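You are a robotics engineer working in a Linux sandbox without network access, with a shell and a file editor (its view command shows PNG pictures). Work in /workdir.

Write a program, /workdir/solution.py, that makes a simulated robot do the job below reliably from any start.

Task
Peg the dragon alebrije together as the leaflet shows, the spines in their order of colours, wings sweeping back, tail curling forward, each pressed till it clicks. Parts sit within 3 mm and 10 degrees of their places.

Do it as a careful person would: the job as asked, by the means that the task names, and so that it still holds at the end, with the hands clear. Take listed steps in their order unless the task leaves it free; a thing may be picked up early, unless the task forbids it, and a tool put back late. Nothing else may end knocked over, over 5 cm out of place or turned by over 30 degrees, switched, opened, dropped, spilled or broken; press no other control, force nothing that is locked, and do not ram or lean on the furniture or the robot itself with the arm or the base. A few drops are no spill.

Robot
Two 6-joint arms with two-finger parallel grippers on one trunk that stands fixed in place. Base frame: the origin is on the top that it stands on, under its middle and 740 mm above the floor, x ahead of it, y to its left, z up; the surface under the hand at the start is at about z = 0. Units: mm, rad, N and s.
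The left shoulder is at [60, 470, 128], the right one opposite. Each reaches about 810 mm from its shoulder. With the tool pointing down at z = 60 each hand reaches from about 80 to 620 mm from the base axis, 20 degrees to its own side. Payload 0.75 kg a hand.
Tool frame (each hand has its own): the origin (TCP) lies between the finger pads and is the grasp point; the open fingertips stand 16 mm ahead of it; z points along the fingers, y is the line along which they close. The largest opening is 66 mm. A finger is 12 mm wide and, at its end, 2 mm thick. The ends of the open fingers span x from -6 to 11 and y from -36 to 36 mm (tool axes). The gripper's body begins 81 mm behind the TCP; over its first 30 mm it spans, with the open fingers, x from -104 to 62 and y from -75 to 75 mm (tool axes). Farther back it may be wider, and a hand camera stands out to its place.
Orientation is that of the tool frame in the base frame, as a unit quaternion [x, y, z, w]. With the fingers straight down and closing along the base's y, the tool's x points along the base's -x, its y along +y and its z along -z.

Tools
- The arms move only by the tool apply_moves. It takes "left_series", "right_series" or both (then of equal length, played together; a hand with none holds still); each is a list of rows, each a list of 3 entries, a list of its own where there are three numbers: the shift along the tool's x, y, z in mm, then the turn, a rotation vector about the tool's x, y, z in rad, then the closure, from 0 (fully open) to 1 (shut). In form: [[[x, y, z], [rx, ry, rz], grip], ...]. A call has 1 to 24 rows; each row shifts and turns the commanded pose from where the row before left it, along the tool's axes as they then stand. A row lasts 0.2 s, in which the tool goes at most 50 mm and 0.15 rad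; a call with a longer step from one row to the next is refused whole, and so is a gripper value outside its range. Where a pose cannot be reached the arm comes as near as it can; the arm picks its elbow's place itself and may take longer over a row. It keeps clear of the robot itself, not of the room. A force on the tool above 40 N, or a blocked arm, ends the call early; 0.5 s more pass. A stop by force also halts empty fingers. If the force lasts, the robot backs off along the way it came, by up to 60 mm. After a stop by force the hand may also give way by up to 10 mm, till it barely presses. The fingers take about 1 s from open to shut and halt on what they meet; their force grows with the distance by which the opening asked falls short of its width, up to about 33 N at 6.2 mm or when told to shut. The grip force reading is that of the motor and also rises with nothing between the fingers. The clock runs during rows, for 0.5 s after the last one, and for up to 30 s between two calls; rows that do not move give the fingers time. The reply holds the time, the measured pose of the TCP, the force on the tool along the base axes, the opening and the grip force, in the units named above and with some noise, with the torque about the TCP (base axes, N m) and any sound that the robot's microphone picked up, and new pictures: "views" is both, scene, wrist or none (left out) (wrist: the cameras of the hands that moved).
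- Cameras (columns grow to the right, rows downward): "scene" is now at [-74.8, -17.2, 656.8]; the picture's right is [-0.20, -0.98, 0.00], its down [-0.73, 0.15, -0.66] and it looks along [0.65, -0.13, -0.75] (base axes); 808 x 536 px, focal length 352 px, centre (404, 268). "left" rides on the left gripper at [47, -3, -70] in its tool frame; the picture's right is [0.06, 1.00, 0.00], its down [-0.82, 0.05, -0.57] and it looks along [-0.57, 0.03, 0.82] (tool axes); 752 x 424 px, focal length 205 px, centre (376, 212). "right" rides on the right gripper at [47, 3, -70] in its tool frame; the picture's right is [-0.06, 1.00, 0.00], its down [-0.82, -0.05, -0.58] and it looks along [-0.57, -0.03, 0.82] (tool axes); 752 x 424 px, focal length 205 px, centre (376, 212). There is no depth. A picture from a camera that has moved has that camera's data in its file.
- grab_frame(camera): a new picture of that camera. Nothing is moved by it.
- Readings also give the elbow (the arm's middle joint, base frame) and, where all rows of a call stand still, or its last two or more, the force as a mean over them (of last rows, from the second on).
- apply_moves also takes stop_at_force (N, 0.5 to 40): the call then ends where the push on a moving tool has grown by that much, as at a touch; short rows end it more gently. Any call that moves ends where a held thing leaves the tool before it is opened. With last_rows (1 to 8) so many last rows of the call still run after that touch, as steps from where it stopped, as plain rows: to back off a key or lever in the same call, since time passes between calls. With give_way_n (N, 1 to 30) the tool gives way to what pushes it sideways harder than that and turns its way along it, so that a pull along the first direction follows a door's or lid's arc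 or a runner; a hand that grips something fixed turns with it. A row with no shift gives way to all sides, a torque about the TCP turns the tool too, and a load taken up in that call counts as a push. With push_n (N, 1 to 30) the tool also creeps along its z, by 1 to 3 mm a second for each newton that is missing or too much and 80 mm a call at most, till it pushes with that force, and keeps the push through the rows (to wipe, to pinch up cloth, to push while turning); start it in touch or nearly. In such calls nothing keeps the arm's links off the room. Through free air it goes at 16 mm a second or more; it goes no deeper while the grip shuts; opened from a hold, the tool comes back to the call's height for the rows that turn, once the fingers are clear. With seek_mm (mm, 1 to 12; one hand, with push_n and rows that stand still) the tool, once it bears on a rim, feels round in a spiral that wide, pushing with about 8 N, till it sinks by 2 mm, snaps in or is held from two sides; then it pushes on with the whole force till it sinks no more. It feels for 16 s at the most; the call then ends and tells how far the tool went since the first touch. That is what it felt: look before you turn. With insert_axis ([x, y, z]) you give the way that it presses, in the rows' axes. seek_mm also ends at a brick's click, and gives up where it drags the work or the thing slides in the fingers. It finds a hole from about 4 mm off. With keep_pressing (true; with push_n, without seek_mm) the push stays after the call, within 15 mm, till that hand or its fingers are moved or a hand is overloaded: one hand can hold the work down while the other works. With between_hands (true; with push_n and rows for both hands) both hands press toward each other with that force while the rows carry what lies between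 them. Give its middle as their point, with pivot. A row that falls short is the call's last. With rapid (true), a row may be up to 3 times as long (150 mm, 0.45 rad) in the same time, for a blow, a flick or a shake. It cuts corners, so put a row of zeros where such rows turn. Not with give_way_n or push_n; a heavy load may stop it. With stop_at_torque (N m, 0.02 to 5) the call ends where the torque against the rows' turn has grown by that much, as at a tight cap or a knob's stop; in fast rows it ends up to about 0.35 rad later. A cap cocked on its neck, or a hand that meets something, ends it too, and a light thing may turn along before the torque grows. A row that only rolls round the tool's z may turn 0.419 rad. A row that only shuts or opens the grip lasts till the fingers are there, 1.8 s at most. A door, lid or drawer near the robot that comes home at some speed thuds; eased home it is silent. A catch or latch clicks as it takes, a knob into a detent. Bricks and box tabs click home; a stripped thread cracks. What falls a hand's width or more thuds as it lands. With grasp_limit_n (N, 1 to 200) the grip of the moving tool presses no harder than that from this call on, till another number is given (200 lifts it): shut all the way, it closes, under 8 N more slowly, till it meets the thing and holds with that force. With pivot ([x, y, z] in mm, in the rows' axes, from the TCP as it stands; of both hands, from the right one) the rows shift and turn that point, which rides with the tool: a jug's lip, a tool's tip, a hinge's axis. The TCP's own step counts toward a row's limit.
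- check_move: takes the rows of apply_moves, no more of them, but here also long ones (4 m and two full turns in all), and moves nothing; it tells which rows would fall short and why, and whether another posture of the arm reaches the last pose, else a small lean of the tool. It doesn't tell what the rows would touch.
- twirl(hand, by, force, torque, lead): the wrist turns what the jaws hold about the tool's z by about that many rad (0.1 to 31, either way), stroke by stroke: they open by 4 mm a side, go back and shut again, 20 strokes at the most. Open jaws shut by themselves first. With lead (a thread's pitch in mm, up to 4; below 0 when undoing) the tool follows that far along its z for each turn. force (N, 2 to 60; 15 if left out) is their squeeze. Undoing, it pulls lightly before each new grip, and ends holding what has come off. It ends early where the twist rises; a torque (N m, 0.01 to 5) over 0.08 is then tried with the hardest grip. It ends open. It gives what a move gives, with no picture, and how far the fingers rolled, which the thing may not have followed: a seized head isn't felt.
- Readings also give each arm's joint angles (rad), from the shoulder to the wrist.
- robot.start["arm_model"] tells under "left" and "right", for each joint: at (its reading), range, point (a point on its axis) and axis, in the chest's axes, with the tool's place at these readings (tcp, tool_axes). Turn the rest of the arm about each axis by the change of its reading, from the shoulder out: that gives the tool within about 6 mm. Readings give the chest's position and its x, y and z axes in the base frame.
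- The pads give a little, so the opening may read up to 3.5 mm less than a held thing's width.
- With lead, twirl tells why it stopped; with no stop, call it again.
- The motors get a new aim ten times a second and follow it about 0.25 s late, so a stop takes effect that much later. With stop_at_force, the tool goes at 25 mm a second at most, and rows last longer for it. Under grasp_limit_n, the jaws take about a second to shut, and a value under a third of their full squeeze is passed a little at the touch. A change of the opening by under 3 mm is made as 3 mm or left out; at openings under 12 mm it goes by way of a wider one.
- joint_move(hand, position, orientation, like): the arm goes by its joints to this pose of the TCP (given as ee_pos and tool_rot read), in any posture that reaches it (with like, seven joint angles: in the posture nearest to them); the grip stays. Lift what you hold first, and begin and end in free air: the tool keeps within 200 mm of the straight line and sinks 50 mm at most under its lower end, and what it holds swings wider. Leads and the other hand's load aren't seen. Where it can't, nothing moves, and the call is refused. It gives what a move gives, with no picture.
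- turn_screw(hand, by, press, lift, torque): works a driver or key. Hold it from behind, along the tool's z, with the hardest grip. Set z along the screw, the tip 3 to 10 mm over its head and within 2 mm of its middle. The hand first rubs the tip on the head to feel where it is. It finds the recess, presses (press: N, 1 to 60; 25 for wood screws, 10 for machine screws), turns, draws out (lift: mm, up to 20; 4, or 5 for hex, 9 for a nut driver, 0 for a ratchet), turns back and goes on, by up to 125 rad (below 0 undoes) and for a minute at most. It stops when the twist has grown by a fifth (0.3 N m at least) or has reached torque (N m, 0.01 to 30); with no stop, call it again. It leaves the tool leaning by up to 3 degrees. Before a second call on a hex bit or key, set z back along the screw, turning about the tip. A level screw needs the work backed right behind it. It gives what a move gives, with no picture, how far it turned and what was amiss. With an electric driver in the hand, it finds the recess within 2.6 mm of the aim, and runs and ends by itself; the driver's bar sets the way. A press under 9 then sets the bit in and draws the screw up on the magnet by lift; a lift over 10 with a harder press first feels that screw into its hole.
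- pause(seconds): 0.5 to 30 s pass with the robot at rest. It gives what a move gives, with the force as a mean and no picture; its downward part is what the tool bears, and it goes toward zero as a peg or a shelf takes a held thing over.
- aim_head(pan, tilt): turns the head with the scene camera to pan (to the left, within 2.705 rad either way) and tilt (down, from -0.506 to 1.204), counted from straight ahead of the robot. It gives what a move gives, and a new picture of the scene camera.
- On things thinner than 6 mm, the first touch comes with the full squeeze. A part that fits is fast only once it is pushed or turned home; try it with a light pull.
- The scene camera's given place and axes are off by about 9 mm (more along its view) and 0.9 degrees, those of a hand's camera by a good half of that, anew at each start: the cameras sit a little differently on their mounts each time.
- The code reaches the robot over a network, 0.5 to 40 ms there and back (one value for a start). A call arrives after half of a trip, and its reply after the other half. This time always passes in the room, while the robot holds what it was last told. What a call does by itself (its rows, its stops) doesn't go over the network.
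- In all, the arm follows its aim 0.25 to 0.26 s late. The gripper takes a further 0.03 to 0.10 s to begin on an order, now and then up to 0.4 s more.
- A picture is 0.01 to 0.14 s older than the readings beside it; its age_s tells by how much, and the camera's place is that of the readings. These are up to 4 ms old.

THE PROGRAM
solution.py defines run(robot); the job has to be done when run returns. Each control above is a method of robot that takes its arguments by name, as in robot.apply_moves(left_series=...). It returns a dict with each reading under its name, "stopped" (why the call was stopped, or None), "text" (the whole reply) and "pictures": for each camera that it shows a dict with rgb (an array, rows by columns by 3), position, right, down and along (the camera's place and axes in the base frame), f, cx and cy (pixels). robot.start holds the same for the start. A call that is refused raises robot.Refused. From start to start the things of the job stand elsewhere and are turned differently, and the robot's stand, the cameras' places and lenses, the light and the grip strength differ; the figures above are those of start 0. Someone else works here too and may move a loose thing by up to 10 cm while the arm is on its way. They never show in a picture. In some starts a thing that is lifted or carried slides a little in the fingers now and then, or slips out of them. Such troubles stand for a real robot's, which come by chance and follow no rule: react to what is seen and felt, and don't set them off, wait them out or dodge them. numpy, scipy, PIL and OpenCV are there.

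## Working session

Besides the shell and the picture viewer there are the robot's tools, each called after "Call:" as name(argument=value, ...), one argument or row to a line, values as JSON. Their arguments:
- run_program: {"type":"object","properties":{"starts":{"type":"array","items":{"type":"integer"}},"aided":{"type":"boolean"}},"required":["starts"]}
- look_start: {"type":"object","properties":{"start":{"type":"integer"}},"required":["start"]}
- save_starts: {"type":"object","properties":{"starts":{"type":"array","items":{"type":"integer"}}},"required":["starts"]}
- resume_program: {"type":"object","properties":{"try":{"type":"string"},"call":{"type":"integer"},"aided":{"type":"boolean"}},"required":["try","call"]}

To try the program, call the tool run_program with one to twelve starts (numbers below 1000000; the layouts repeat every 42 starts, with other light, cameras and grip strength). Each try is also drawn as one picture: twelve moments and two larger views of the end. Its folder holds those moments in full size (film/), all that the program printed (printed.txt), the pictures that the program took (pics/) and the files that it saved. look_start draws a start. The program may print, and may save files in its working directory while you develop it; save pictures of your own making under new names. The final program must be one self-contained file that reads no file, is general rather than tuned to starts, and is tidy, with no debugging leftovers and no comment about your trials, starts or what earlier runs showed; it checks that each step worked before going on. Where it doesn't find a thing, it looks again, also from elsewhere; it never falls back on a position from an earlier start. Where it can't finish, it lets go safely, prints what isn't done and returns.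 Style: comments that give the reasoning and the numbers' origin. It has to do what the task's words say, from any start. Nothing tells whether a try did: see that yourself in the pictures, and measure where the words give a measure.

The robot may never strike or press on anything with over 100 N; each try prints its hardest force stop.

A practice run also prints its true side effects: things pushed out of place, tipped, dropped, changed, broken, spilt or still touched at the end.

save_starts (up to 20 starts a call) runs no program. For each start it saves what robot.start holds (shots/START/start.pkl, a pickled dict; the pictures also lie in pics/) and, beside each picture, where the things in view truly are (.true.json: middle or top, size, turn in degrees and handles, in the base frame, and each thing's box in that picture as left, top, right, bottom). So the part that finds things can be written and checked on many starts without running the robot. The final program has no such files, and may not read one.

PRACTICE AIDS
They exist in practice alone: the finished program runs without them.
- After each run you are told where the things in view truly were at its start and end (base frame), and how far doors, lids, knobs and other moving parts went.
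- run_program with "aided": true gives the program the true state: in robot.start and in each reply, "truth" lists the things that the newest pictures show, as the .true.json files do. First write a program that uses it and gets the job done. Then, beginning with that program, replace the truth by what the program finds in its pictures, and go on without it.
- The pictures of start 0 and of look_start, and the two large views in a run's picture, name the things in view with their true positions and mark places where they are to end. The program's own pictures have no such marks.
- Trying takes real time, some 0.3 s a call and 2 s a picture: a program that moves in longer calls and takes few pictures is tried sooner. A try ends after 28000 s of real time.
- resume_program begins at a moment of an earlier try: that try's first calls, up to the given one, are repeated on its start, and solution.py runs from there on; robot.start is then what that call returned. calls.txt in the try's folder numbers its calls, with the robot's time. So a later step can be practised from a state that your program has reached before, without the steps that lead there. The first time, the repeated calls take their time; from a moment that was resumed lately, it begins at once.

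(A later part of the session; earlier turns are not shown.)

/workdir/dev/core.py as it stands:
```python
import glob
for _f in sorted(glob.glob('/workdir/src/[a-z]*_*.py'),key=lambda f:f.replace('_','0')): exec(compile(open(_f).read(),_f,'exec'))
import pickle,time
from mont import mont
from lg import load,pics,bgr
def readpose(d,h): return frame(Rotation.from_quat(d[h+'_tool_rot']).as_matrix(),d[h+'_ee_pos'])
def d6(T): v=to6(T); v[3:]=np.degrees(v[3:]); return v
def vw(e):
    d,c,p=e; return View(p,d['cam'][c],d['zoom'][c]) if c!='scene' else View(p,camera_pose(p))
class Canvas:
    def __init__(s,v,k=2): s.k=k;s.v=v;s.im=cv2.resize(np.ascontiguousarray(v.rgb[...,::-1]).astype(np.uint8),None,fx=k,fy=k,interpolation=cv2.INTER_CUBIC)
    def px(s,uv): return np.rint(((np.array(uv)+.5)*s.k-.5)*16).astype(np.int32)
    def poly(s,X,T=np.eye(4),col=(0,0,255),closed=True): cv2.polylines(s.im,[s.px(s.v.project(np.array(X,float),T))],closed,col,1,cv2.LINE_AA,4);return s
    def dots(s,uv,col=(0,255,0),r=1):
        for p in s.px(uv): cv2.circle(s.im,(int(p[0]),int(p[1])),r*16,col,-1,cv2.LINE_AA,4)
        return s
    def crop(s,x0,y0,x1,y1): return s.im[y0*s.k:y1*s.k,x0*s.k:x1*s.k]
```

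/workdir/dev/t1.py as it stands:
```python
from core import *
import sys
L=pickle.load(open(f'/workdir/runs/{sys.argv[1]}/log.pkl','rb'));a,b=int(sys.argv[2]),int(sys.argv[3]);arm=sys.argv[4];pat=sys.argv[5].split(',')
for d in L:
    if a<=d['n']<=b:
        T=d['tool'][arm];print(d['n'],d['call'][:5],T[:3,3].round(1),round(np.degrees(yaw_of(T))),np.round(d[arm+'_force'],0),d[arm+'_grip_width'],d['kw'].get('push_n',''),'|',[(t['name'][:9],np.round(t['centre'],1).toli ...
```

```bash
cd /workdir && cat src/d_room.py
```

```text
# ---------------------------------------------------------------------------
# The parts. A part's frame lies on its shoulder, z up the peg, x toward the dragon's tail.
# ---------------------------------------------------------------------------

PEG = 14.0  # length of every peg
SEAT = 1.1  # a clicked part's shoulder lies so far above the slot's black bottom edge in SLOTS


class Part:
    """One part: its socket on the board, its slot in the dragon, its outline (x, z) and how it is taken."""

    def __init__(self, name, board, socket, slot, outline, thickness, grips, opening, top, lean=0.0, yaw=0.0):
        self.name, self.board, self.socket, self.slot = name, board, socket, slot
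        self.thickness, self.opening, self.top, self.yaw = thickness, opening, top, yaw
        # A grip is (x, z, yaw, pitch); pitch lifts the camera. The pads' middle lies 2.5 mm from the TCP toward it.
        self.grasps = [shift(x, 0, z) @ turn(z=a) @ turn(y=b) @ DOWN @ shift(-2.5) for x, z, a, b in grips]
        self.lean = lean  # top-heavy parts lean in their loose sockets, about the peg's middle
        corners = np.array([(x, 0, z) for x, z in outline], float)
        self.rim = np.concatenate([np.linspace(a, b, int(np.linalg.norm(b - a) / 0.1), endpoint=False)
                                   for a, b in zip(corners, np.roll(corners, -1, axis=0))])
        self.balls = np.c_[self.rim[::50], np.full(len(self.rim[::50]), thickness / 2)]
        self.balls[:, [0, 2]] += 2.5 * np.sign(self.balls[:, [0, 2]].mean(0) - self.balls[:, [0, 2]])
        self.state = "board"  # then "hand", "slot" and, after the click, "home"
        self.hold = self.dots = None

    def standing(self, board):
        return board @ shift(*self.socket, BOARD[0, 2] - PEG / 2) @ turn(y=self.lean) @ shift(z=PEG / 2) @ turn(z=self.yaw)

    def seated(self, dragon):
        return dragon @ shift(*SLOTS[self.slot]) @ turn(z=self.yaw)


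SPINE_SOCKETS = [(-50, 30), (-25, -30), (50, 30), (75, -30), (-75, -30), (0, 30), (25, -30)]


def leaflet_steps():
    """The parts in the leaflet's order. Outlines and sockets are measured from hand pictures."""
    def both_sides(half):
        return [(-x, z) for x, z in half] + half[::-1]

    def either_way(x, z, pitch=0.0):
        return (x, z, 0, pitch), (x, z, np.pi, pitch)

    parts = [Part(f"{colour} spine", "left board", SPINE_SOCKETS[k], k, both_sides([(8.5, 0), (10.5, 0.3 * h), (7.5, 0.65 * h), (0.1, h)]),
                  8, either_way(0, 23), 24, (0, h))
             for k, (colour, h) in enumerate(zip(HUES, (34, 40, 45, 47, 45, 40, 34)))]
    # The horns stand only 27 mm apart, so the fingers close along the body, with the other horn between them.
    parts += [Part("horn", "right board", socket, slot, both_sides([(7, 0), (6.5, 15), (4.3, 32), (1.2, 46)]),
                   12, [(0, 24, 0, 0)], 26, (0, 46), yaw=np.pi / 2) for socket, slot in (((25, -35), 8), ((75, -35), 7))]
    # Ears, tail and wings are taken high, so that the fingers' wide roots, the palm and the camera stay over all tips.
    parts += [Part("ear", "right board", socket, slot, both_sides([(7, 0), (12.5, 19), (11.5, 36), (0.1, 55)]),
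                   7, either_way(0, 40), 15, (0, 56)) for socket, slot in (((-25, -35), 9), ((-75, -35), 10))]
    tail = [(-8, 0), (-6, 28), (19, 65), (19, 80), (10, 92), (5, 102), (12, 105), (22, 99), (36, 82), (36, 57), (10, 18), (8, 0)]
    tail_grips = (7, 38, 0, 0.05), (7, 38, np.pi, -0.15)  # from behind, the camera has to lean away from the curl
    parts.append(Part("tail", "right board", (50, 30), 11, tail, 12, tail_grips, 24, (12, 104), lean=0.052))
    wing = [(-11, 0), (-14, 44), (0, 73), (30, 89), (66, 85), (57, 65), (72, 60), (55, 44), (64, 34), (33, 19), (10, 0)]
    parts += [Part("wing", "right board", socket, slot, wing, 7, either_way(0, 38, 0.05), 17, (7, 82), lean=0.07)
              for socket, slot in (((-75, 45), 13), ((-75, 5), 12))]
    return parts


class Dots:
    """The dark dots on a horn, as its hand sees them. Being round, it shows by nothing else how it is turned."""
    STEP = 0.025  # rad round the horn, about half a pixel

    def __init__(self, view, pose):
        self.middle = self.unrolled(view, pose)[15:-15, 32:-32]

    def unrolled(self, view, pose):
        z, angle = np.meshgrid(np.arange(0, 34, 0.4), np.pi + self.STEP * np.arange(-50, 51), indexing="ij")
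        radius = np.interp(z, (0, 15, 32), (6.7, 6.3, 4.3))
        points = np.stack([radius * np.cos(angle), radius * np.sin(angle), z], -1)
        tone = np.log(view.sample(view.project(points, pose)).sum(2) + 30)
        return cv2.morphologyEx(tone, cv2.MORPH_BLACKHAT, np.ones((15, 1)))

    def spin(self, view, pose):
        """How far the horn is turned about its own axis from a pose; 0 where the dots are not made out."""
        score = cv2.matchTemplate(self.unrolled(view, pose), self.middle, cv2.TM_CCOEFF_NORMED)
        dbg('  dots', score.max(), np.unravel_index(score.argmax(), score.shape))
        return self.STEP * (score.max(0).argmax() - 32) * (score.max() > 0.5)


class Hold:
    """How a part lies between the fingers, followed in the pictures of the hand's own camera.

    Where the grip gives, the part sinks by its weight, and a top-heavy one also swings round the pads.
    The camera sees it edge on: its ends and dots give directions, and the width of the edge gives distance.
    """

    def __init__(self, part, pose, view):
        self.first = self.pose = pose  # in the tool frame, as is the view
        self.round = part.name == "horn"
        self.dots = Dots(view, pose) if self.round else None
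        self.slide = np.zeros(2)  # sunk (mm) and swung (rad)
        self.slides = lattice(np.arange(-1, 14, 0.5), np.arange(0, 0.33, 0.01) if part.lean else [0])
        eye = carry(inv(pose), view.pose[:3, 3]) * [1, 0, 1]
        ray = part.rim - eye
        angle, distance = np.arctan2(ray[:, 0], -ray[:, 2]), np.linalg.norm(ray, axis=1)
        # One row of points a pixel, on the nearest edge, and 12 rows and a millimetre beyond the outline.
        # Of a horn only the middle strip is taken: its flanks look alike however it swings.
        rows = np.rint((angle - angle.min()) * view.f).astype(int)
        depth = np.full(rows.max() + 1, np.inf)
        np.minimum.at(depth, rows, distance)
        beyond = np.pad(np.zeros((len(depth) - 4, 11), bool), ((14, 14), (2, 2)), constant_values=True)
        depth = np.pad(ndimage.minimum_filter1d(depth, 3), 12, mode="edge")
        angle = angle.min() + (np.arange(len(depth)) - 12) / view.f
        middle = eye + depth[:, None] * np.c_[np.sin(angle), 0 * angle, -np.cos(angle)]
        points = middle[:, None] + np.outer(np.linspace(-1, 1, 15), [0, 1.5 if self.round else part.thickness / 2 + 1, 0])
        # What is nearer than about 25 mm shows black.
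        shown = view.holds(view.project(points, pose), 10).all(1) & (carry(inv(view.pose) @ pose, middle)[:, 2] > 25)
        self.points, self.beyond = points[shown], beyond[shown]
        self.pad = carry(inv(pose), [2.5, 0, 14])  # the pads pinch hardest at their tips
        self.reference = view.sample(view.project(self.points, pose), self.likeness(view))

    def likeness(self, view):
        """A map that is 1 on the part's plain paint, in light or shade, and 0 on its dots and most else."""
        uv = view.project(self.points[:, 5:10][~self.beyond[:, 7]], self.pose)
        bright = view.rgb.sum(2)
        tint = cv2.GaussianBlur((view.rgb - bright[..., None] / 3) / (bright[..., None] + 25), (0, 0), 0.8)
        own = np.median(view.sample(uv, tint), axis=(0, 1))
        off = np.linalg.norm(tint - own, axis=2)
        if self.round:  # a white horn takes on the table's tint, so its brightness has to help
            level = bright / np.median(view.sample(uv, bright))
            return np.float32(np.exp(-(off / 0.045) ** 4) * ramp(level, 2, 1.5) * ramp(level, 0.3, 0.55))
        beside = cv2.morphologyEx(bright, cv2.MORPH_CLOSE, np.ones((13, 1)))
        return np.float32(np.exp(-(off / (0.06 + 0.35 * np.linalg.norm(own))) ** 4) * ramp(bright / (beside + 1), 0.4, 0.9))

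    def knock(self):
        """Each pad holds a round part at one point only, so a knock on its peg swings it either way."""
        if self.round:
            self.slides = lattice(self.slide[:1], np.arange(-0.4, 0.4, 0.01))

    def moved(self, slide, roll=0.0):
        return self.first @ shift(*self.pad - [0, 0, slide[0]]) @ turn(roll, slide[1]) @ shift(*-self.pad)

    def follow(self, view):
        """Update the pose from a new picture, unless that shows something else."""
        like = self.likeness(view)

        def seen(slide, roll):
            return view.sample(view.project(self.points, self.moved(slide, roll)), like)

        def misfit(slide, roll):
            more = seen(slide, roll) - self.reference
            weight = np.where(self.beyond & (more > 0), 0.25, 1)  # something of the same colour may lie behind
            return np.mean(weight * np.tanh(more / 0.5) ** 2) + 0.003 * np.sum(np.abs(slide - self.slide) / [3, 0.07])

        # The socket held the part a degree or so askew in the first picture; that must not be taken for a swing.
        best = self.slide
        for _ in range(2):
            roll = min(np.arange(-0.03, 0.031, 0.0025), key=lambda roll: misfit(best, roll))
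            best = min(self.slides, key=lambda slide: misfit(slide, roll))
        self.quality = np.corrcoef(seen(best, roll).ravel(), self.reference.ravel())[0, 1]  # dbg(
        if np.corrcoef(seen(best, roll).ravel(), self.reference.ravel())[0, 1] > 0.6:
            self.slide, self.pose = best, self.moved(best)


# ---------------------------------------------------------------------------
# The room, as balls (x, y, z, radius), and the hand, as boxes
# ---------------------------------------------------------------------------


def placed(T, balls):
    return np.c_[carry(T, balls[:, :3]), balls[:, 3]]


def string_of_balls(a, b, radius):
    count = int(np.linalg.norm(np.subtract(b, a)) / (0.7 * radius)) + 2
    return np.c_[np.linspace(a, b, count), np.full(count, radius)]


DRAGON = np.array([[x, 0, ridge - width + 3, width] for x, width, ridge in SECTIONS]
                  + [[x, y, z, r] for x in (-35, 100) for side in (-1, 1) for y, z, r in ((54 * side, 8, 18), (42 * side, 35, 16))])
BOARD_BALLS = np.c_[lattice(np.linspace(-91, 91, 14), np.linspace(-51, 51, 8)), np.full((112, 2), 9.0)]
# The sheet is 420 mm wide and 265 mm high and leans back by a quarter of that.
LEAFLET = np.array([[x, 0.25 * z + 10, z, 14] for x, z in lattice(np.linspace(-200, 200, 23), np.linspace(10, 255, 15))]
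                   + [[x, y, 20, 20] for x, y in lattice((-190, 190), range(30, 190, 25))])
POLE = np.r_[string_of_balls((0, 0, 30), (-70, 0, 600), 30), [[0, 0, 0, 55]]]
# From side views of the hand, in its frame: x from and to, half width in y (beyond the opening, for the first two), z.
HAND = np.array([[-14, 14, 13, -5, 18], [-33, 33, 25, -70, -5], [-26, 26, 78, -100, -68], [24, 76, 24, -110, -58],
                 [-118, -25, 36, -135, -86], [-42, 42, 42, -235, -95]], float)


def from_hand(T, points, opening):
    width = HAND[:, 2] + opening / 2 * (np.arange(len(HAND)) < 2)
    low, high = np.c_[HAND[:, 0], -width, HAND[:, 3]], np.c_[HAND[:, 1], width, HAND[:, 4]]
    p = carry(inv(T), points)[:, None]
    return np.linalg.norm(p - np.clip(p, low, high), axis=2).min(1)


def foot_clearance(arm, T, opening):
    """The robot keeps the hand out of a dome round the arm's own foot; its size is what check_move tells."""
    return from_hand(T, [[*arm.shoulder[:2], 9]], opening)[0] - 121


def clearance(arm, T, balls, opening=30.0):
    """Least distance (mm) from the hand at a pose, and from its arm, to the balls."""
    distance, joints = from_hand(T, balls[:, :3], opening), arm.links(T)
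    for a, b in zip(joints, joints[1:]):
        share = np.clip((balls[:, :3] - a) @ (b - a) / ((b - a) @ (b - a)), 0, 1)
        distance = np.minimum(distance, np.linalg.norm(balls[:, :3] - a - share[:, None] * (b - a), axis=1) - 40)
    return (distance - balls[:, 3]).min()


def room_at(arm, T, balls):
    """Clearance, with the room that the joints have left counted in at 150 mm a radian."""
    return min(clearance(arm, T, balls), 150 * arm.slack(T))


def arm_balls(arm, T):
    shoulder, elbow, wrist = arm.links(T)
    hand = np.r_[string_of_balls((0, 0, -35), (0, 0, -200), 48), string_of_balls((0, -55, -85), (0, 55, -85), 28),
                 string_of_balls((50, 0, -85), (-85, 0, -110), 36)]
    return np.r_[placed(T, hand), string_of_balls(shoulder, elbow, 45), string_of_balls(elbow, wrist, 42)]


# Where the body is narrow enough for the fingers: the rump and the snout, with the camera on the outer side.
RUMP, SNOUT = shift(132, 0, 62) @ turn(z=np.pi) @ DOWN, shift(-139, 0, 96) @ DOWN
SNOUT_LEANING = shift(-143, 0, 96) @ turn(y=-0.3) @ DOWN  # away from the horns
BACK = shift(136, 0, 94) @ turn(z=np.pi) @ DOWN  # the fingertips on top of the rump, beside the tail's slot


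def fork(grasp):
    """The opening that just nips an end with the pads' leading edges. Shut fingers would squeeze it out like a pip."""
    return 2 * np.interp(grasp[0, 3] - 6 * np.sign(grasp[0, 3]), *SECTIONS[:, :2].T) - 3.5


def axle(grasp):
    """The x about which the dragon turns when an end is moved sideways.

    Its feet rub round x = 25, some 85 mm from there on average; that puts the pivot beyond this middle.
    """
    return 25 - 85 ** 2 / (grasp[0, 3] - 25)


def plan_slide(start, low, tall, holds, wanted, fault):
    """Cheapest way to slide the dragon to a good place, as a list of ((arm, grasp), poses); None if there is none.

    Both ends taper, so a pinch there neither pulls nor twists: the dragon is steered like a wheelbarrow.
    The body has to keep off the low balls, the hand off the tall ones. wanted(poses) gives a
    rough extra cost of ending at many places at once; fault(pose) adds what only a slow test shows.
    """
    cell, origin = np.array([12, 12, 2 * np.pi / 48]), (24, 30, 0)
    first = np.array([start[0, 3], start[1, 3], yaw_of(start)])
    grid = on_table(*np.moveaxis((np.moveaxis(np.indices((49, 61, 48)), 0, -1) - origin) * cell + first, -1, 0))
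    floor = lattice(range(-200, 800, 5), range(-700, 700, 5))

    def spot(p):
        return np.moveaxis(grid[..., :2, :2] @ p[:2] + grid[..., :2, 3], -1, 0)

    def distance_map(balls):
        room = np.full(len(floor), np.inf)
        for ball in balls:
            room = np.minimum(room, np.hypot(*(floor - ball[:2]).T) - ball[3])
        return lambda u, v: ndimage.map_coordinates(room.reshape(280, 200), [v / 5 + 140, u / 5 + 40], order=1)

    to_low, to_tall = distance_map(low), distance_map(tall)
    # The table's front edge lies just behind the pole.
    room = np.min([np.minimum(to_low(*spot(ball)), spot(ball)[0] + 10) - ball[3] for ball in DRAGON], axis=0)
    toll = np.where(room > min(8, room[origin] - 5), 1 + np.maximum(35 - room, 0) / 6, np.inf)
    toll[[0, -1]] = toll[:, [0, -1]] = np.inf
    tolls = []
    for arm, grasp in holds:
        below, beside = to_low(*spot(grasp[:2, 3])), to_tall(*spot(carry(grasp, [0, 0, -90])))
        free = (arm.slack(grid @ grasp) > 0.1) & (arm.slack(grid @ shift(z=50) @ grasp) > 0)
        free &= np.hypot(*(spot(grasp[:2, 3]).T - arm.shoulder[:2]).T) > 200
        # The fingers stay above the boards, and the hand reaches 78 mm to the side.
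        free &= (below > min(45, below[origin] - 5)) & (beside > np.clip(beside[origin] - 5, 60, 88))
        tolls.append(np.where(free, toll, np.inf))
    tolls, pivots = np.array(tolls), np.array([axle(grasp) for _, grasp in holds])

    # A search in waves that keeps the cheapest arrival in each cell. Rows are x, y, yaw, hold, cost, parent.
    # Costs are in mm of sliding: a step of yaw swings the hand by 25 mm, and a new grip counts as 200.
    def key_of(rows):
        index = np.rint([rows[:, 3], *((rows[:, :3] - first) / cell + origin).T]).astype(int)
        return np.ravel_multi_index(index, tolls.shape, ("clip", "clip", "clip", "wrap"))

    nodes, best = np.zeros((0, 6)), np.full(tolls.size, np.inf)
    wave, lengths = np.array([[*first, k, 0, -1] for k in range(len(holds))]), 1.0
    while len(wave):
        key = key_of(wave)
        wave[:, 4] += lengths * tolls.ravel()[key]
        order = np.argsort(wave[:, 4])
        order = order[np.unique(key[order], return_index=True)[1]]
        order = order[wave[order, 4] < np.minimum(best[key[order]] - 5, 2500)]
        best[key[order]] = wave[order, 4]
        x, y, yaw, hold, cost = wave[order, :5].T
        parent, pivot = len(nodes) + np.arange(len(order)), pivots[hold.astype(int)]
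        nodes = np.r_[nodes, wave[order]]
        wave, lengths = [np.c_[x, y, yaw, 0 * x + k, cost + 200, parent] for k in range(len(holds))], [1] * len(holds)
        for push, turned in ((3, 1), (3, -1), (20, 0), (20, 1), (20, -1)):  # some push keeps the end in the fork
            new = yaw + turned * cell[2]
            way = pivot * (np.exp(1j * yaw) - np.exp(1j * new)) + np.sign(pivot) * push * np.exp(0.5j * (yaw + new))
            wave.append(np.c_[x + way.real, y + way.imag, new, hold, cost, parent])
            lengths.append(np.hypot(push, 25 * turned))
        wave, lengths = np.concatenate(wave), np.repeat(lengths, len(order))
    total = nodes[:, 4] + wanted(on_table(*nodes[:, :3].T)) + 12 * (tolls.ravel()[key_of(nodes)] - 1)
    order = np.argsort(total)
    order = order[np.sort(np.unique(key_of(nodes[order]) % toll.size, return_index=True)[1])]
    least, last = np.inf, None
    for candidate in order[:1500]:
        if total[candidate] >= least:
            break
        exact = total[candidate] + fault(on_table(*nodes[candidate, :3]))
        if exact < least:
            least, last = exact, candidate
    if last is None:
        return None
    legs = []
    while nodes[last, 5] >= 0:
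        node, last = nodes[last], int(nodes[last, 5])
        if node[3] == nodes[last, 3]:
            if not legs or legs[0][0] is not holds[int(node[3])]:
                legs.insert(0, (holds[int(node[3])], []))
            legs[0][1].insert(0, on_table(*node[:3]))
    return legs
```

```bash
cd /workdir && cat src/a_geom.py src/b2_survey.py && cat dev/dbg.py
```

```text
"""Pegs the dragon alebrije together in the leaflet's order: seven spines, horns, ears, tail, wings.

The head camera finds the dragon, the two drying boards and the leaflet. The arms' readings are
millimetres and degrees off, so every hand picture also feeds a filter that learns these errors.
Each part is drawn from its board, set into its slot by sight and feel, and pressed until the
microphone hears its click. Where a slot is out of reach, the dragon is first slid nearer.
"""
import cv2
import numpy as np
from scipy import ndimage
from scipy.optimize import linear_sum_assignment
from scipy.spatial.transform import Rotation

# ---------------------------------------------------------------------------
# Frames: 4 x 4 matrices, in mm and rad.
# ---------------------------------------------------------------------------


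def frame(axes=np.eye(3), origin=(0, 0, 0)):
    T = np.eye(4)
    T[:3, :3], T[:3, 3] = axes, origin
    return T


def shift(x=0.0, y=0.0, z=0.0):
    return frame(origin=(x, y, z))


def turn(x=0.0, y=0.0, z=0.0):
    return frame(Rotation.from_rotvec([x, y, z]).as_matrix())


def from6(v):
    return shift(*v[:3]) @ turn(*v[3:6])


def to6(T):
    return np.r_[T[:3, 3], Rotation.from_matrix(T[:3, :3]).as_rotvec()]


def inv(T):
    return frame(T[:3, :3].T, -T[:3, :3].T @ T[:3, 3])


def carry(T, points):
    return np.asarray(points, float) @ T[:3, :3].T + T[:3, 3]


def on_table(x, y, yaw):
    """Pose of a thing that stands on the table; for arrays, a stack of poses."""
    T = np.tile(np.eye(4), np.shape(yaw) + (1, 1))
    T[..., 0, 0] = T[..., 1, 1] = np.cos(yaw)
    T[..., 1, 0], T[..., 0, 1], T[..., 0, 3], T[..., 1, 3] = np.sin(yaw), -np.sin(yaw), x, y
    return T


def yaw_of(T):
    return np.arctan2(T[1, 0], T[0, 0])


def wrap(angle):
    return (angle + np.pi) % (2 * np.pi) - np.pi


def jacobian(function, x, step=1e-4):
    base = function(x)
    return base, np.array([function(x + step * e) - base for e in np.eye(len(x))]).T / step


DOWN = frame(np.diag([-1.0, 1.0, -1.0]))  # fingers down, hand camera on the -x side

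# ---------------------------------------------------------------------------
# Finding things anywhere on the table, to about 2 cm
# ---------------------------------------------------------------------------

OAK = np.array([150.0, 117.0, 78.0])  # the top's colour in plain light
HUES = {"red": 356, "orange": 21, "yellow": 45, "green": 118, "blue": 226, "purple": 280, "pink": 333}


def lattice(xs, ys):
    return np.stack(np.meshgrid(xs, ys), -1).reshape(-1, 2).astype(float)


def ramp(value, low, high):
    return np.clip((value - low) / (high - low), 0, 1)


class Cues:
    """Maps of a picture, each from 0 to 1, with the colour cast taken out by way of the table top."""

    def __init__(self, view):
        uv = view.project(np.pad(lattice(range(100, 520, 6), range(-520, 520, 6)), ((0, 0), (0, 1))))
        top = view.sample(uv[view.holds(uv)])
        like_oak = (top[:, 0] > 1.1 * top[:, 1]) & (top[:, 1] > 1.15 * top[:, 2]) & (top[:, 2] > 0.35 * top[:, 0])
        rgb = view.rgb * np.float32(OAK / (np.median(top[like_oak], 0) if like_oak.sum() > 50 else OAK))
        self.hue, self.saturation, value = cv2.split(cv2.cvtColor(rgb / 255, cv2.COLOR_RGB2HSV))
        lit = ramp(value, 0.22, 0.32)  # the arms are darker than that
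        # Wood has a hue of 33 degrees and a saturation under 0.62.
        needed = np.where(self.hue_off(36) < 26, 0.68, 0.33)
        self.paint = lit * ramp(self.saturation - needed, -0.06, 0.06)
        self.teal = self.paint * ramp(self.hue_off(184), 30, 18)
        self.paper = ramp(value, 0.45, 0.55) * ramp(self.saturation, 0.25, 0.17)
        self.wood = lit * (1 - self.paint) * ramp(self.saturation, 0.25, 0.33)
        pale = ramp(cv2.GaussianBlur(yellowness(rgb), (0, 0), 0.8) - yellowness(OAK), 0.008, 0.035)
        self.board = self.wood * pale + 0.5 * (1 - self.wood)  # what is not wood may hide either

    def hue_off(self, hue):
        return np.abs((self.hue - hue + 180) % 360 - 180)


def search(view, layers, around, within, swing):
    """Best place for a flat template, so many mm and rad from a pose, and its rating.

    Each layer is (cue map, height, points, weight): the mean of the cue at these points counts so much.
    """
    cell, radius = 4.0, 66  # in mm, and in cells: the leaflet's template is the widest
    steps = cell * np.arange(-int(within / cell) - radius, int(within / cell) + radius + 1)
    x, y = np.meshgrid(around[0, 3] + steps, around[1, 3] + steps)
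    maps = []
    for cue, height, _, _ in layers:
        uv = view.project(np.stack([x, y, np.full_like(x, height)], -1))
        maps.append(view.sample(uv, cv2.GaussianBlur(np.float32(cue), (0, 0), 0.8)) * view.holds(uv))
    best = -np.inf, None
    for yaw in yaw_of(around) + np.arange(-swing, swing, 0.06):
        rating = 0
        for image, (_, _, points, weight) in zip(maps, layers):
            kernel = np.zeros((2 * radius + 1, 2 * radius + 1), np.float32)
            columns, rows = (np.rint(points @ turn(z=yaw)[:2, :2].T / cell).astype(int) + radius).T
            np.add.at(kernel, (rows, columns), weight / len(points))
            rating = rating + cv2.matchTemplate(image, kernel, cv2.TM_CCORR)
        i, j = np.unravel_index(np.argmax(rating), rating.shape)
        if rating[i, j] > best[0]:
            best = rating[i, j], on_table(x[0, j + radius], y[i + radius, 0], wrap(yaw))
    return best


def dragon_template(cues):
    points = lattice(range(-184, 185, 4), range(-72, 73, 4))
    x, y = points.T
    beyond = np.hypot(np.maximum(np.abs(y) - np.interp(x, *SECTIONS[:, :2].T), 0), np.maximum(np.abs(x) - 158, 0))
    head, inside, outside = x < -63, beyond == 0, (beyond > 10) & (beyond < 26)
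    # Teal is the ground; the dots and the mounted parts are other paint close to it. The slots have cream rings.
    teal, paint = (cv2.morphologyEx(np.float32(cue), cv2.MORPH_CLOSE, np.ones((7, 7))) for cue in (cues.teal, cues.paint))
    patches = cv2.morphologyEx(np.float32(cues.teal), cv2.MORPH_OPEN, np.ones((2, 2)))
    skin, cream = np.minimum(paint, cv2.dilate(patches, np.ones((15, 15)))), ramp(cues.saturation, 0.4, 0.25) * teal
    return [(skin, 100, points[head & inside], 0.35), (skin, 65, points[~head & inside], 0.65),
            (skin, 100, points[head & outside], -0.25), (skin, 65, points[~head & outside], -0.35),
            (cream, 120, SLOTS[7:11, :2], 0.15), (cream, 86, SLOTS[:7, :2], 0.15)]


def board_template(cues, standing):
    """The pale top and the paint of the parts that still stand on it, given as points of the board's frame."""
    points = lattice(range(-124, 125, 4), range(-84, 85, 4))
    beyond = np.maximum(np.abs(points[:, 0]) - 100, np.abs(points[:, 1]) - 60)
    layers = [(cues.board, 12, points[beyond < -2], 1.0), (cues.board, 12, points[beyond > 6], -1.0)]
    for height in np.unique(standing[:, 2]):
        level = standing[standing[:, 2] == height, :2]
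        layers.append((cues.paint * (1 - cues.teal), height, level, 0.4 * len(level) / len(standing)))
    return layers


def leaflet_template(cues):
    """The sheet's foot, 420 mm long; the frame lies on its middle, with y away from the robot."""
    beside = np.r_[lattice(range(-250, -221, 4), range(0, 40, 4)), lattice(range(222, 251, 4), range(0, 40, 4))]
    return [(cues.wood, 20, lattice(range(-204, 205, 4), range(-4, 30, 4)), -0.6),
            (cues.paper, 20, lattice(range(-204, 205, 4), range(-4, 30, 4)), 0.6),
            (cues.paper, 0, lattice(range(-204, 205, 4), range(-30, -4, 4)), -0.6), (cues.paper, 0, beside, -0.4)]



# ---- development aids (not in the final file) ----
import pickle as _pk, traceback as _tb
np.set_printoptions(precision=2,suppress=True,linewidth=220)
_LOG=[];_TXT=open('dbg.txt','w');_ST={'t':0,'n':0}
def dbg(*a): print(f"[{_ST['n']} {_ST['t']:.0f}]",*a,file=_TXT,flush=True)
def d6(T): v=to6(T); v[3:]=np.degrees(v[3:]); return v
_call=Rig.call
def _logged(self,name,**kw):
    rep=_call(self,name,**kw);_ST['t']=rep.get('time',_ST['t']);_ST['n']+=name not in('grab_frame','check_move')
    d={k:v for k,v in rep.items() if k!='pictures'};d.update(call=name,n=_ST['n'],kw={k:v for k,v in kw.items() if 'series' not in k})
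    d['pictures']={c:{**p,'rgb':cv2.imencode('.png',np.asarray(p['rgb']))[1]} for c,p in rep.get('pictures',{}).items()}
    d['cam']={a.name:a.camera() for a in self.arms};d['tool']={a.name:a.tool() for a in self.arms};d['zoom']={a.name:a.zoom for a in self.arms};d['state']=self.state.copy();d['cmd0']={a.name:a.command.copy() for a in self.arms};d['rows']={k:v for k,v in kw.items() if 'series' in k}
    _LOG.append(d)
    extra=[l for l in rep['text'].split('\n') if not l.startswith(('time','left_','right_','left j','right j','chest','head','taken','stops so far','hardest','left joints','right joints'))]
    if extra or rep.get('stopped'): dbg('REPLY',rep.get('stopped'),extra)
    if d['pictures']: dbg('PIC',sum(len(e['pictures']) for e in _LOG)-1,*d['pictures'])
    _ST['rig']=self
    return rep
Rig.call=_logged
_run=run
def run(robot):
    try: _run(robot)
    except Exception: dbg(_tb.format_exc()); print(_tb.format_exc()[-600:])
    finally: _pk.dump(_LOG,open('log.pkl','wb'))
def snapshot(job,tag):
    r=job.rig.robot;job.rig.robot=None
    d={'job':{k:v for k,v in job.__dict__.items() if k not in('rig','left','right','parts','paint','overview','prepare')},'rig':{k:v for k,v in job.rig.__dict__.items() if k not in('left','right','arms','robot')},
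       'arms':[{k:v for k,v in a.__dict__.items() if k!='rig'} for a in job.rig.arms],'parts':[{k:v for k,v in p.__dict__.items() if k in('state','socket','arm')}|{'hold':p.hold and p.hold.__dict__} for p in job.parts]}
    job.rig.robot=r;_pk.dump(d,open(f'snap_{tag}.pkl','wb'))
    if job.paint is not None and not _ST.get('paint'): _pk.dump(job.paint.__dict__,open('paint.pkl','wb'));_ST['paint']=1
def restore(robot,folder,n):
    import glob;folder=(glob.glob(f'/workdir/runs/{folder}') or glob.glob(f'/workdir/runs/{folder}*'))[0]
    d=_pk.load(open(f'{folder}/snap_{n}.pkl','rb'));st=robot.start
    class R0: start={**st,'pictures':_pk.load(open('/workdir/shots/0/start.pkl','rb'))['pictures']}
    job=Job(R0);job.rig.robot=robot;job.__dict__.update(d['job']);job.rig.__dict__.update(d['rig'])
    for a,x in zip(job.rig.arms,d['arms']): a.__dict__.update(x)
    for a,x in zip(job.parts,d['parts']):
        a.__dict__.update(x)
        if a.hold: h=Hold.__new__(Hold);h.__dict__.update(a.hold);a.hold=h
    job.paint=Paint();job.paint.__dict__.update(_pk.load(open(f'{folder}/paint.pkl','rb')));_ST['n']=n
    return job
_mount=Job.mount
def _m(self,part):
    snapshot(self,_ST['n']);return _mount(self,part)
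Job.mount=_m
```

```bash
cd /workdir && for f in runs/0{47,52,56,67}*/dbg.txt; do grep -E "dots|SPUN" $f | sed 's/np.int64//g;s/  */ /g' | awk -v r=$(basename $(dirname $f)) '/dots/{d=$4" "$5$6$7} /SPUN/{printf "%s %s | meas %s n%s/%s truth %s\n", r, d, $4,$5,$6,$7}' ; done | sed 's/start//' | awk '{m=$6/0.8; t=$9; gsub(/[\[\]]/,"",t); e=m-t; if (e<0) e=-e; tt=t<0?-t:t; if (e>6||tt>12) print}' | cut -c1-90; for f in runs/0{47,52,56,67}*/dbg.txt; do grep -c SPUN $f; done | paste -sd+ | bc
```

```text
056_1029 0.94525373 ((20),(22)) | meas -14 n4/4 truth [-10]
056_1030 0.8941046 ((25),(23)) | meas -13 n4/4 truth [-7]
056_1030 0.938129 ((25),(22)) | meas -14 n4/4 truth [-11]
056_1033 0.91630095 ((23),(21)) | meas -16 n5/5 truth [-11]
056_1033 0.92703825 ((21),(20)) | meas -17 n6/6 truth [-11]
056_1034 0.85166097 ((25),(17)) | meas -21 n7/7 truth [-15]
056_1035 0.85623336 ((24),(22)) | meas -14 n4/4 truth [-10]
056_1038 0.92391646 ((22),(30)) | meas -3 n0/0 truth [2]
056_1040 0.79913807 ((28),(24)) | meas -11 n4/4 truth [-7]
067_1009 0.9275064 ((20),(34)) | meas 2 n0/0 truth [2]
067_1010 0.7839212 ((26),(48)) | meas 18 n6/6 truth [24]
067_1042 0.9162212 ((26),(22)) | meas -11 n4/4 truth [-7]
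067_1042 0.949152 ((23),(30)) | meas -2 n0/0 truth [2]
067_1044 0.80989105 ((22),(45)) | meas 15 n5/5 truth [21]
067_1044 0.9379027 ((21),(33)) | meas 1 n0/0 truth [2]
067_1045 0.95119375 ((17),(19)) | meas -15 n5/5 truth [-15]
067_1046 0.8675086 ((25),(30)) | meas -2 n0/0 truth [2]
067_1047 0.90195173 ((24),(32)) | meas 0 n0/0 truth [2]
067_1049 0.71569765 ((21),(46)) | meas 16 n5/2 truth [24]
067_1049 0.71666336 ((24),(5)) | meas -31 n10/10 truth [19]
067_1049 0.82537854 ((20),(13)) | meas -22 n7/7 truth [-21]bash: bc: command not found
```

```bash
cd /workdir && awk '/===== wing/{f=1} f' runs/067_start1048/dbg.txt | grep -E "=====|held|PECK|TROUBLE|press|innov|closed" | sed 's/  */ /g' | cut -c1-140 | head -90
```

```text
[525 787] ===== wing board
[527 792] right right board innov [-0.53 -0.93 -0.18 0.01 -0.11 0.05] True -> [ 220.32 -259.24 -126.38]
[529 794] right right board innov [-0.02 -0.43 -0.34 -0.07 -0.11 0.18] True -> [ 220.14 -259.09 -126.32]
[532 797] closed 5.9 [-0.31 -0.91 3.92] [-0.04 0.13 0.97 -0.02 -0.16 0.05]
[536 801] held 0.93 [0. 0.] [-0. -0. 0.] 5.9
[536 801] right right board innov [ 0.49 -0.81 -0.35 0.09 -0.05 -0.27] True -> [ 219.18 -258.92 -126.59]
[537 805] held 0.86 [0. 0.] [-0. -0. 0.] 5.9
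[537 805] right dragon innov [-1.39 -0.1 -0.01 -0.06 0.06 -0.08] True -> [237.48 -15.35 157.82]
[539 808] held 0.87 [0. 0.] [-0. -0. 0.] 5.9
[539 808] right dragon innov [-0.23 -0.57 -0.14 -0.08 0.13 0.13] True -> [237.53 -15.13 157.89]
[547 815] PECK wing (0, 0) 3 [-4.74 1.35 4.6 3.66 3.5 5.16 4.3 7.36 4.2 ]
[548 817] press 8 4.3 [ 1.44 1.84 11.37] 5.9
[549 818] press 13 4.3 [ 1.58 0.77 16.23] 5.9
[550 820] press 18 4.4 [ 0.71 -1.71 20.78] 5.9
[551 822] press 24 5.5 [ 0.85 -2.31 26.25] 5.9
[556 827] ===== wing board
[558 832] right right board innov [ 0.05 0.69 -0.35 -0. -0.05 0.11] True -> [ 219.44 -259.1 -126.54]
[560 834] right right board innov [ 0.31 -0.17 -0.33 -0. 0.05 0.05] True -> [ 219.27 -259.19 -126.53]
[563 837] closed 5.9 [2.47 2.37 5.28] [0.3 0.62 1.62 0.17 0.29 0.38]
[567 841] held 0.75 [ 5.5 18.34] [-11.4 -3.29 18.33] 5.9
[567 841] right right board innov [-0.25 -0.2 -0.26 0.02 -0.05 -0.07] True -> [ 219.25 -258.84 -126.6 ]
[568 846] held 0.53 [ 5.5 18.34] [-11.4 -3.29 18.33] 5.9
[568 846] right dragon innov [ 0.9 -0.86 -0.38 -0.07 0.01 -0.24] True -> [236.81 -14.16 157.64]
[570 849] held 0.52 [ 5.5 18.34] [-11.4 -3.29 18.33] 5.9
[570 849] right dragon innov [-0.16 -0.59 -0.13 -0.03 0.02 0.38] True -> [236.96 -13.98 157.76]
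[577 856] PECK wing (0, 0) 3 [-3.01 -2.83 14.5 ]
[581 859] held 0.48 [ 5.5 18.34] [-11.4 -3.29 18.33] 5.9
[581 859] right dragon innov [ 0.01 -0.13 -0.39 -0.08 -0.04 -0.13] True -> [236.89 -14.02 157.64]
[584 862] PECK wing (0, 0) 4 [-5.17 -2.9 14.8 ]
[588 865] held 0.41 [ 5.5 18.34] [-11.4 -3.29 18.33] 5.9
[588 865] right dragon innov [ 0.02 -0.3 -0.37 -0.07 0.04 0.14] True -> [236.72 -13.85 157.76]
[601 876] PECK wing (2, 0) 4 [-4.31 -2.64 14.8 ]
[605 880] held 0.48 [ 5.5 18.34] [-11.4 -3.29 18.33] 5.9
[605 880] right dragon innov [-0.22 0.08 -0.19 -0.07 0.02 0.04] True -> [236.74 -14.12 157.79]
[608 883] PECK wing (-2, 0) 4 [-3.73 -2.76 13.9 ]
[612 886] held 0.45 [ 5.5 18.34] [-11.4 -3.29 18.33] 5.9
[612 886] right dragon innov [ 0.35 -0.26 0. -0.06 -0.04 0.02] True -> [236.55 -13.91 157.81]
[615 889] PECK wing (0, 1.6) 4 [-3.71 -3.33 14.4 ]
[619 892] held 0.41 [ 5.5 18.34] [-11.4 -3.29 18.33] 5.9
[619 892] right dragon innov [-0.05 -0.26 -0.17 -0.06 0. -0.06] True -> [236.59 -13.82 157.74]
[630 902] PECK wing (0, -1.6) 4 [-5.72 -1.94 14.5 ]
[634 905] held 0.54 [ 5.5 18.34] [-11.4 -3.29 18.33] 5.9
[634 905] right dragon innov [ 0.05 0.1 -0.32 -0.07 0.02 -0.09] True -> [236.32 -14. 157.65]
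[637 908] PECK wing (4, 0) 5 [-2.66 -2.68 13.4 ]
[641 912] held 0.56 [ 5.5 18.34] [-11.4 -3.29 18.33] 5.9
[641 912] right dragon innov [-0.07 -0.21 -0.14 -0.06 0.02 -0.01] True -> [236.32 -13.94 157.64]
[650 920] PECK wing (-4, 0) 3 [-4.74 -2.27 14.9 ]
[654 923] held 0.53 [ 5.5 18.34] [-11.4 -3.29 18.33] 5.9
[654 923] right dragon innov [-0.28 -0.24 -0.16 -0.07 -0.01 0.08] True -> [236.58 -13.97 157.71]
[663 931] PECK wing (2, 1.6) 4 [-3.86 -2.78 15. ]
[667 934] held 0.54 [ 5.5 18.34] [-11.4 -3.29 18.33] 5.9
[667 934] right dragon innov [-0.33 -0.19 0.06 0.03 0.14 0.25] True -> [236.68 -13.79 157.91]
[672 939] PECK wing (-2, -1.6) 4 [-3.54 -1.56 13.6 ]
[676 942] held 0.49 [ 5.5 18.34] [-11.4 -3.29 18.33] 5.9
[676 942] right dragon innov [ 0.29 -0.07 -0.03 -0.06 0.02 -0.17] True -> [236.35 -13.74 157.74]
[685 950] PECK wing (2, -1.6) 3 [-2.86 -1.68 13.8 ]
[689 953] held 0.47 [ 5.5 18.34] [-11.4 -3.29 18.33] 5.9
[689 953] right dragon innov [-0.22 0.19 -0.25 -0.07 0.04 -0.1 ] True -> [236.28 -14.08 157.64]
[702 964] PECK wing (-2, 1.6) 5 [-2.57 -2.48 11.5 ]
[706 968] held 0.55 [ 5.5 18.34] [-11.4 -3.29 18.33] 5.9
[706 968] right dragon innov [-0. -0.25 0.02 0.02 0.05 0.18] True -> [236.28 -13.82 157.79]
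[717 977] PECK wing (6, 0) 3 [-4.77 -1.81 13.5 ]
[721 980] held 0.46 [ 5.5 18.34] [-11.4 -3.29 18.33] 5.9
[721 980] right dragon innov [-0.26 -0.03 -0.08 -0.06 0.01 -0.09] True -> [236.42 -13.99 157.7 ]
[726 985] PECK wing (-6, 0) 4 [-4.56 -1.29 14.4 ]
[729 987] TROUBLE the wing did not find its hole in the dragon
[729 987] ===== wing hand
[732 996] left left board innov [ 7.02 -14.59 -0.12 -0.05 0.12 -0.02] True -> [ 244.83 379.49 -100.74]
[734 1003] held 0.52 [ 5.5 18.34] [-11.4 -3.29 18.33] 5.9
[734 1003] right dragon innov [-0.04 -0.15 -0.25 -0.06 0.03 0.08] True -> [236.37 -13.97 157.77]
[736 1006] held 0.53 [ 5.5 18.34] [-11.4 -3.29 18.33] 5.9
[736 1006] right dragon innov [ 0.04 -0.25 0.1 -0.01 -0.02 0.12] True -> [236.42 -13.88 157.81]
[747 1015] PECK wing (0, 0) 4 [-5.76 -2.88 14.5 ]
[751 1019] held 0.36 [ 5.5 18.34] [-11.4 -3.29 18.33] 5.9
[751 1019] right dragon innov [ 0.06 0.2 -0.18 -0.07 -0.04 -0.11] True -> [236.29 -14.2 157.71]
[760 1026] PECK wing (0, 0) 4 [-4.87 -3. 15.4 ]
[764 1030] held 0.4 [ 5.5 18.34] [-11.4 -3.29 18.33] 5.9
[764 1030] right dragon innov [ 0.2 -0.24 -0.15 -0.07 -0.01 -0. ] True -> [236.14 -14.07 157.7 ]
[769 1034] PECK wing (2, 0) 3 [-3.86 -3.09 13.5 ]
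[773 1038] held 0.5 [ 5.5 18.34] [-11.4 -3.29 18.33] 5.9
[773 1038] right dragon innov [-0.02 -0.31 -0.05 -0.05 0. -0.01] True -> [236.21 -13.91 157.68]
[776 1041] PECK wing (-2, 0) 4 [-5.05 -2.29 15. ]
[780 1044] held 0.48 [ 5.5 18.34] [-11.4 -3.29 18.33] 5.9
[780 1044] right dragon innov [-0.1 0.07 -0.27 -0.07 -0.01 -0.08] True -> [236.17 -14.14 157.59]
[787 1050] PECK wing (0, 1.6) 4 [-5.59 -3.42 14.2 ]
[791 1054] held 0.32 [ 5.5 18.34] [-11.4 -3.29 18.33] 5.9
[791 1054] right dragon innov [-0.13 -0.68 0.46 0. 0.09 0.25] True -> [236.4 -13.55 157.8 ]
[796 1058] PECK wing (0, -1.6) 4 [-4.83 -2.15 14. ]
[800 1061] held 0.44 [ 5.5 18.34] [-11.4 -3.29 18.33] 5.9
[800 1061] right dragon innov [-0.17 0.55 -0.33 -0.07 -0.01 -0.11] True -> [236.25 -14.23 157.7 ]
```

```bash
cd /workdir && awk '/===== wing/{f=1} f' runs/067_start1048/dbg.txt | grep -E "=====|held|PECK|TROUBLE|press|closed" | sed 's/  */ /g' | cut -c1-120 | tail -32; cd dev; for r in "563 569" "577 577" "806 806" "850 852"; do python3 t1.py 067_start1048 $r right wing 2>&1 | cut -c1-200; done; cat h2.py
```

```text
[729 987] TROUBLE the wing did not find its hole in the dragon
[729 987] ===== wing hand
[734 1003] held 0.52 [ 5.5 18.34] [-11.4 -3.29 18.33] 5.9
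[736 1006] held 0.53 [ 5.5 18.34] [-11.4 -3.29 18.33] 5.9
[747 1015] PECK wing (0, 0) 4 [-5.76 -2.88 14.5 ]
[751 1019] held 0.36 [ 5.5 18.34] [-11.4 -3.29 18.33] 5.9
[760 1026] PECK wing (0, 0) 4 [-4.87 -3. 15.4 ]
[764 1030] held 0.4 [ 5.5 18.34] [-11.4 -3.29 18.33] 5.9
[769 1034] PECK wing (2, 0) 3 [-3.86 -3.09 13.5 ]
[773 1038] held 0.5 [ 5.5 18.34] [-11.4 -3.29 18.33] 5.9
[776 1041] PECK wing (-2, 0) 4 [-5.05 -2.29 15. ]
[780 1044] held 0.48 [ 5.5 18.34] [-11.4 -3.29 18.33] 5.9
[787 1050] PECK wing (0, 1.6) 4 [-5.59 -3.42 14.2 ]
[791 1054] held 0.32 [ 5.5 18.34] [-11.4 -3.29 18.33] 5.9
[796 1058] PECK wing (0, -1.6) 4 [-4.83 -2.15 14. ]
[800 1061] held 0.44 [ 5.5 18.34] [-11.4 -3.29 18.33] 5.9
[809 1069] PECK wing (4, 0) 5 [-2.77 -2.68 13.8 ]
[813 1072] held 0.38 [ 5.5 18.34] [-11.4 -3.29 18.33] 5.9
[822 1080] PECK wing (-4, 0) 4 [-4.44 -1.56 12.9 ]
[826 1084] held 0.38 [ 5.5 18.34] [-11.4 -3.29 18.33] 5.9
[831 1088] PECK wing (2, 1.6) 5 [-2.93 -2.85 12. ]
[835 1091] held 0.47 [ 5.5 18.34] [-11.4 -3.29 18.33] 5.9
[850 1104] PECK wing (-2, -1.6) 4 [-3.23 -0.95 13.4 ]
[854 1107] held 0.31 [ 5.5 18.34] [-11.4 -3.29 18.33] 5.9
[857 1110] PECK wing (2, -1.6) 4 [-5.13 -1.86 14.6 ]
[861 1114] held 0.43 [ 5.5 18.34] [-11.4 -3.29 18.33] 5.9
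[866 1118] PECK wing (-2, 1.6) 3 [-4.85 -2.46 12.5 ]
[870 1121] held 0.41 [ 5.5 18.34] [-11.4 -3.29 18.33] 5.9
[877 1128] PECK wing (6, 0) 3 [-3.03 -2.46 14.1 ]
[881 1131] held 0.42 [ 5.5 18.34] [-11.4 -3.29 18.33] 5.9
[892 1140] PECK wing (-6, 0) 4 [-3.61 4.19 4.1 5.59 4. 7.19 4.1 ]
[893 1142] press 8 3.8 [ 5.92 7.22 10.66] 5.9
563 apply [ 266.9 -202.3   54.3] -127 [3. 3. 6.] 5.9  | [('orange wi', [248.0, -229.0, 56.0], -127.0, 3), ('orange wi', [213.0, -36.0, 125.0], 158.0, 0), ('wing dryi', [219.0, -261.0, 9.0], -126.0, 0)
564 joint [ 267.5 -201.8   54. ] -127 [-4. -5.  2.] 5.9  | [('orange wi', [249.0, -228.0, 56.0], -127.0, 2), ('orange wi', [213.0, -36.0, 125.0], 158.0, 0), ('wing dryi', [219.0, -261.0, 9.0], -126.0,
565 joint [ 268.6 -200.7   58.4] -127 [-2. -3. -6.] 5.9  | [('orange wi', [250.0, -227.0, 61.0], -127.0, 1), ('orange wi', [213.0, -36.0, 125.0], 158.0, 0), ('wing dryi', [219.0, -261.0, 9.0], -126.0,
566 joint [ 268.6 -200.7   70.4] -127 [ 1.  0. -6.] 6.2  | [('orange wi', [246.0, -233.0, 58.0], -127.0, 10), ('orange wi', [213.0, -36.0, 125.0], 158.0, 0), ('wing dryi', [219.0, -261.0, 9.0], -126.0
567 apply [ 269.8 -199.4  132.7] -127 [ 0.  0. -6.] 5.9  | [('orange wi', [247.0, -232.0, 120.0], -127.0, 10), ('orange wi', [213.0, -36.0, 125.0], 158.0, 0), ('wing dryi', [219.0, -261.0, 9.0], -126.
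568 apply [271.3   5.6 182.1] 157 [13. 20.  5.] 5.9  | [('orange wi', [235.0, 20.0, 184.0], 157.0, 11), ('orange wi', [213.0, -36.0, 125.0], 158.0, 0)]
569 apply [269.1   4.6 142.9] 157 [12. 19.  2.] 5.9  | [('orange wi', [233.0, 19.0, 145.0], 157.0, 10), ('orange wi', [213.0, -36.0, 125.0], 158.0, 0), ('wing dryi', [219.0, -261.0, 9.0], -126.0, 0)]
577 joint [268.3   4.9 140.3] 157 [ 7.  8. 14.] 5.9  | [('orange wi', [232.0, 20.0, 142.0], 157.0, 10), ('orange wi', [213.0, -36.0, 125.0], 158.0, 0), ('wing dryi', [219.0, -261.0, 9.0], -126.0, 0)]
806 joint [263.3   6.9 141.6] 158 [4. 5. 2.] 5.9  | [('orange wi', [227.0, 21.0, 141.0], 158.0, 4), ('orange wi', [213.0, -36.0, 125.0], 158.0, 0), ('wing dryi', [219.0, -261.0, 9.0], -126.0, 0)]
850 joint [269.1   5.9 138.4] 158 [ 8.  9. 13.] 5.9  | [('orange wi', [233.0, 20.0, 139.0], 158.0, 4), ('orange wi', [213.0, -36.0, 125.0], 158.0, 0), ('wing dryi', [219.0, -261.0, 9.0], -126.0, 0)]
851 joint [269.1   5.5 141.5] 159 [-5. -8. -5.] 5.9  | [('orange wi', [233.0, 20.0, 142.0], 159.0, 4), ('orange wi', [213.0, -36.0, 125.0], 158.0, 0), ('wing dryi', [219.0, -261.0, 9.0], -126.0, 0)]
852 joint [269.4   5.8 156.7] 159 [-5. -8. -5.] 5.9  | [('orange wi', [233.0, 20.0, 157.0], 158.0, 4), ('orange wi', [213.0, -36.0, 125.0], 158.0, 0)]
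from core import *
import sys,re,os
def episodes(globs,names):
    out=[]
    for g in globs:
      for f in sorted(glob.glob(f'/workdir/runs/{g}')):
        cache=f+'/ep_'+names+'.pkl'
        if os.path.exists(cache): out+=pickle.load(open(cache,'rb'));continue
        L={}
        for d in pickle.load(open(f+'/log.pkl','rb')):
            if d['pictures']: L[d['n']]=d
        name='';cur=None;E=[]
        for l in open(f+'/dbg.txt'):
            if not l.startswith('['): continue
            try: n=int(l[1:].split()[0])
            except: continue
            if '=====' in l: name=l.split('=====')[1].split()[0]
            if name not in names.split(','): continue
            def pk(n):
                d=L[n];c=list(d['pictures'])[0];return dict(p=d['pictures'][c],pose=inv(d['tool'][c])@d['cam'][c],zoom=d['zoom'][c],tool=d['tool'][c],state=d['state'])
            if ' closed ' in l and n in L: cur=dict(run=f.split('/')[-1],name=name,ref=pk(n),seq=[],truth=None);E.append(cur)
            if ' held ' in l and cur and n in L:
                v=[float(x) for x in re.findall(r'-?\d+\.?\d*(?:e-?\d+)?',l.split('held')[1])];cur['seq'].append((pk(n),v))
            if 'PECK' in l and cur and cur['seq']:
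                x=float(re.search(r'\((-?[\d.]+),',l).group(1));cur['truth']=cur['seq'][-1][1][3]-x;cur['np']=cur.get('np',0)+1
        pickle.dump(E,open(cache,'wb'));out+=E
    return out
def V(k): return View({**k['p'],'rgb':cv2.imdecode(k['p']['rgb'],1)},k['pose'],k['zoom'])
def setup(e):
    part=[p for p in leaflet_steps() if p.name.startswith(e['name'])][0]
    B=on_table(*e['ref']['state'][-3:]) if part.board=='right board' else on_table(*e['ref']['state'][-6:-3])
    g=min(part.grasps,key=lambda g:abs(wrap(yaw_of(part.standing(B)@g)-yaw_of(e['ref']['tool']))))
    return part,g
if __name__=='__main__':
    errs=[]
    for e in episodes(sys.argv[2:],sys.argv[1]):
        if e['truth'] is None: continue
        part,g=setup(e);h=Hold(part,inv(g),V(e['ref']));o=[];t=time.time()
        for k,v in e['seq']:
            q=h.follow(V(k));tip=carry(inv(h.first)@h.pose,[0,0,-14])
            o.append(f"{tip[0]:.1f}"+(f"r{np.degrees(h.roll):.1f}" if hasattr(h,'roll') else ''))
        errs.append(tip[0]-e['truth'])
        print(e['run'][2:].replace('_start',':'),'flip' if g is not part.grasps[0] else '    ',f"true {e['truth']:.1f} old {v[3]:.1f} np{e['np']} q{q:.2f} z{tip[2]+14:.1f}|",' '.join(o[:3]),o[-1],f'{(time.time()-t)/len(o):.1f}s')
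    print(np.mean(errs),np.std(errs),np.abs(errs).max())
```

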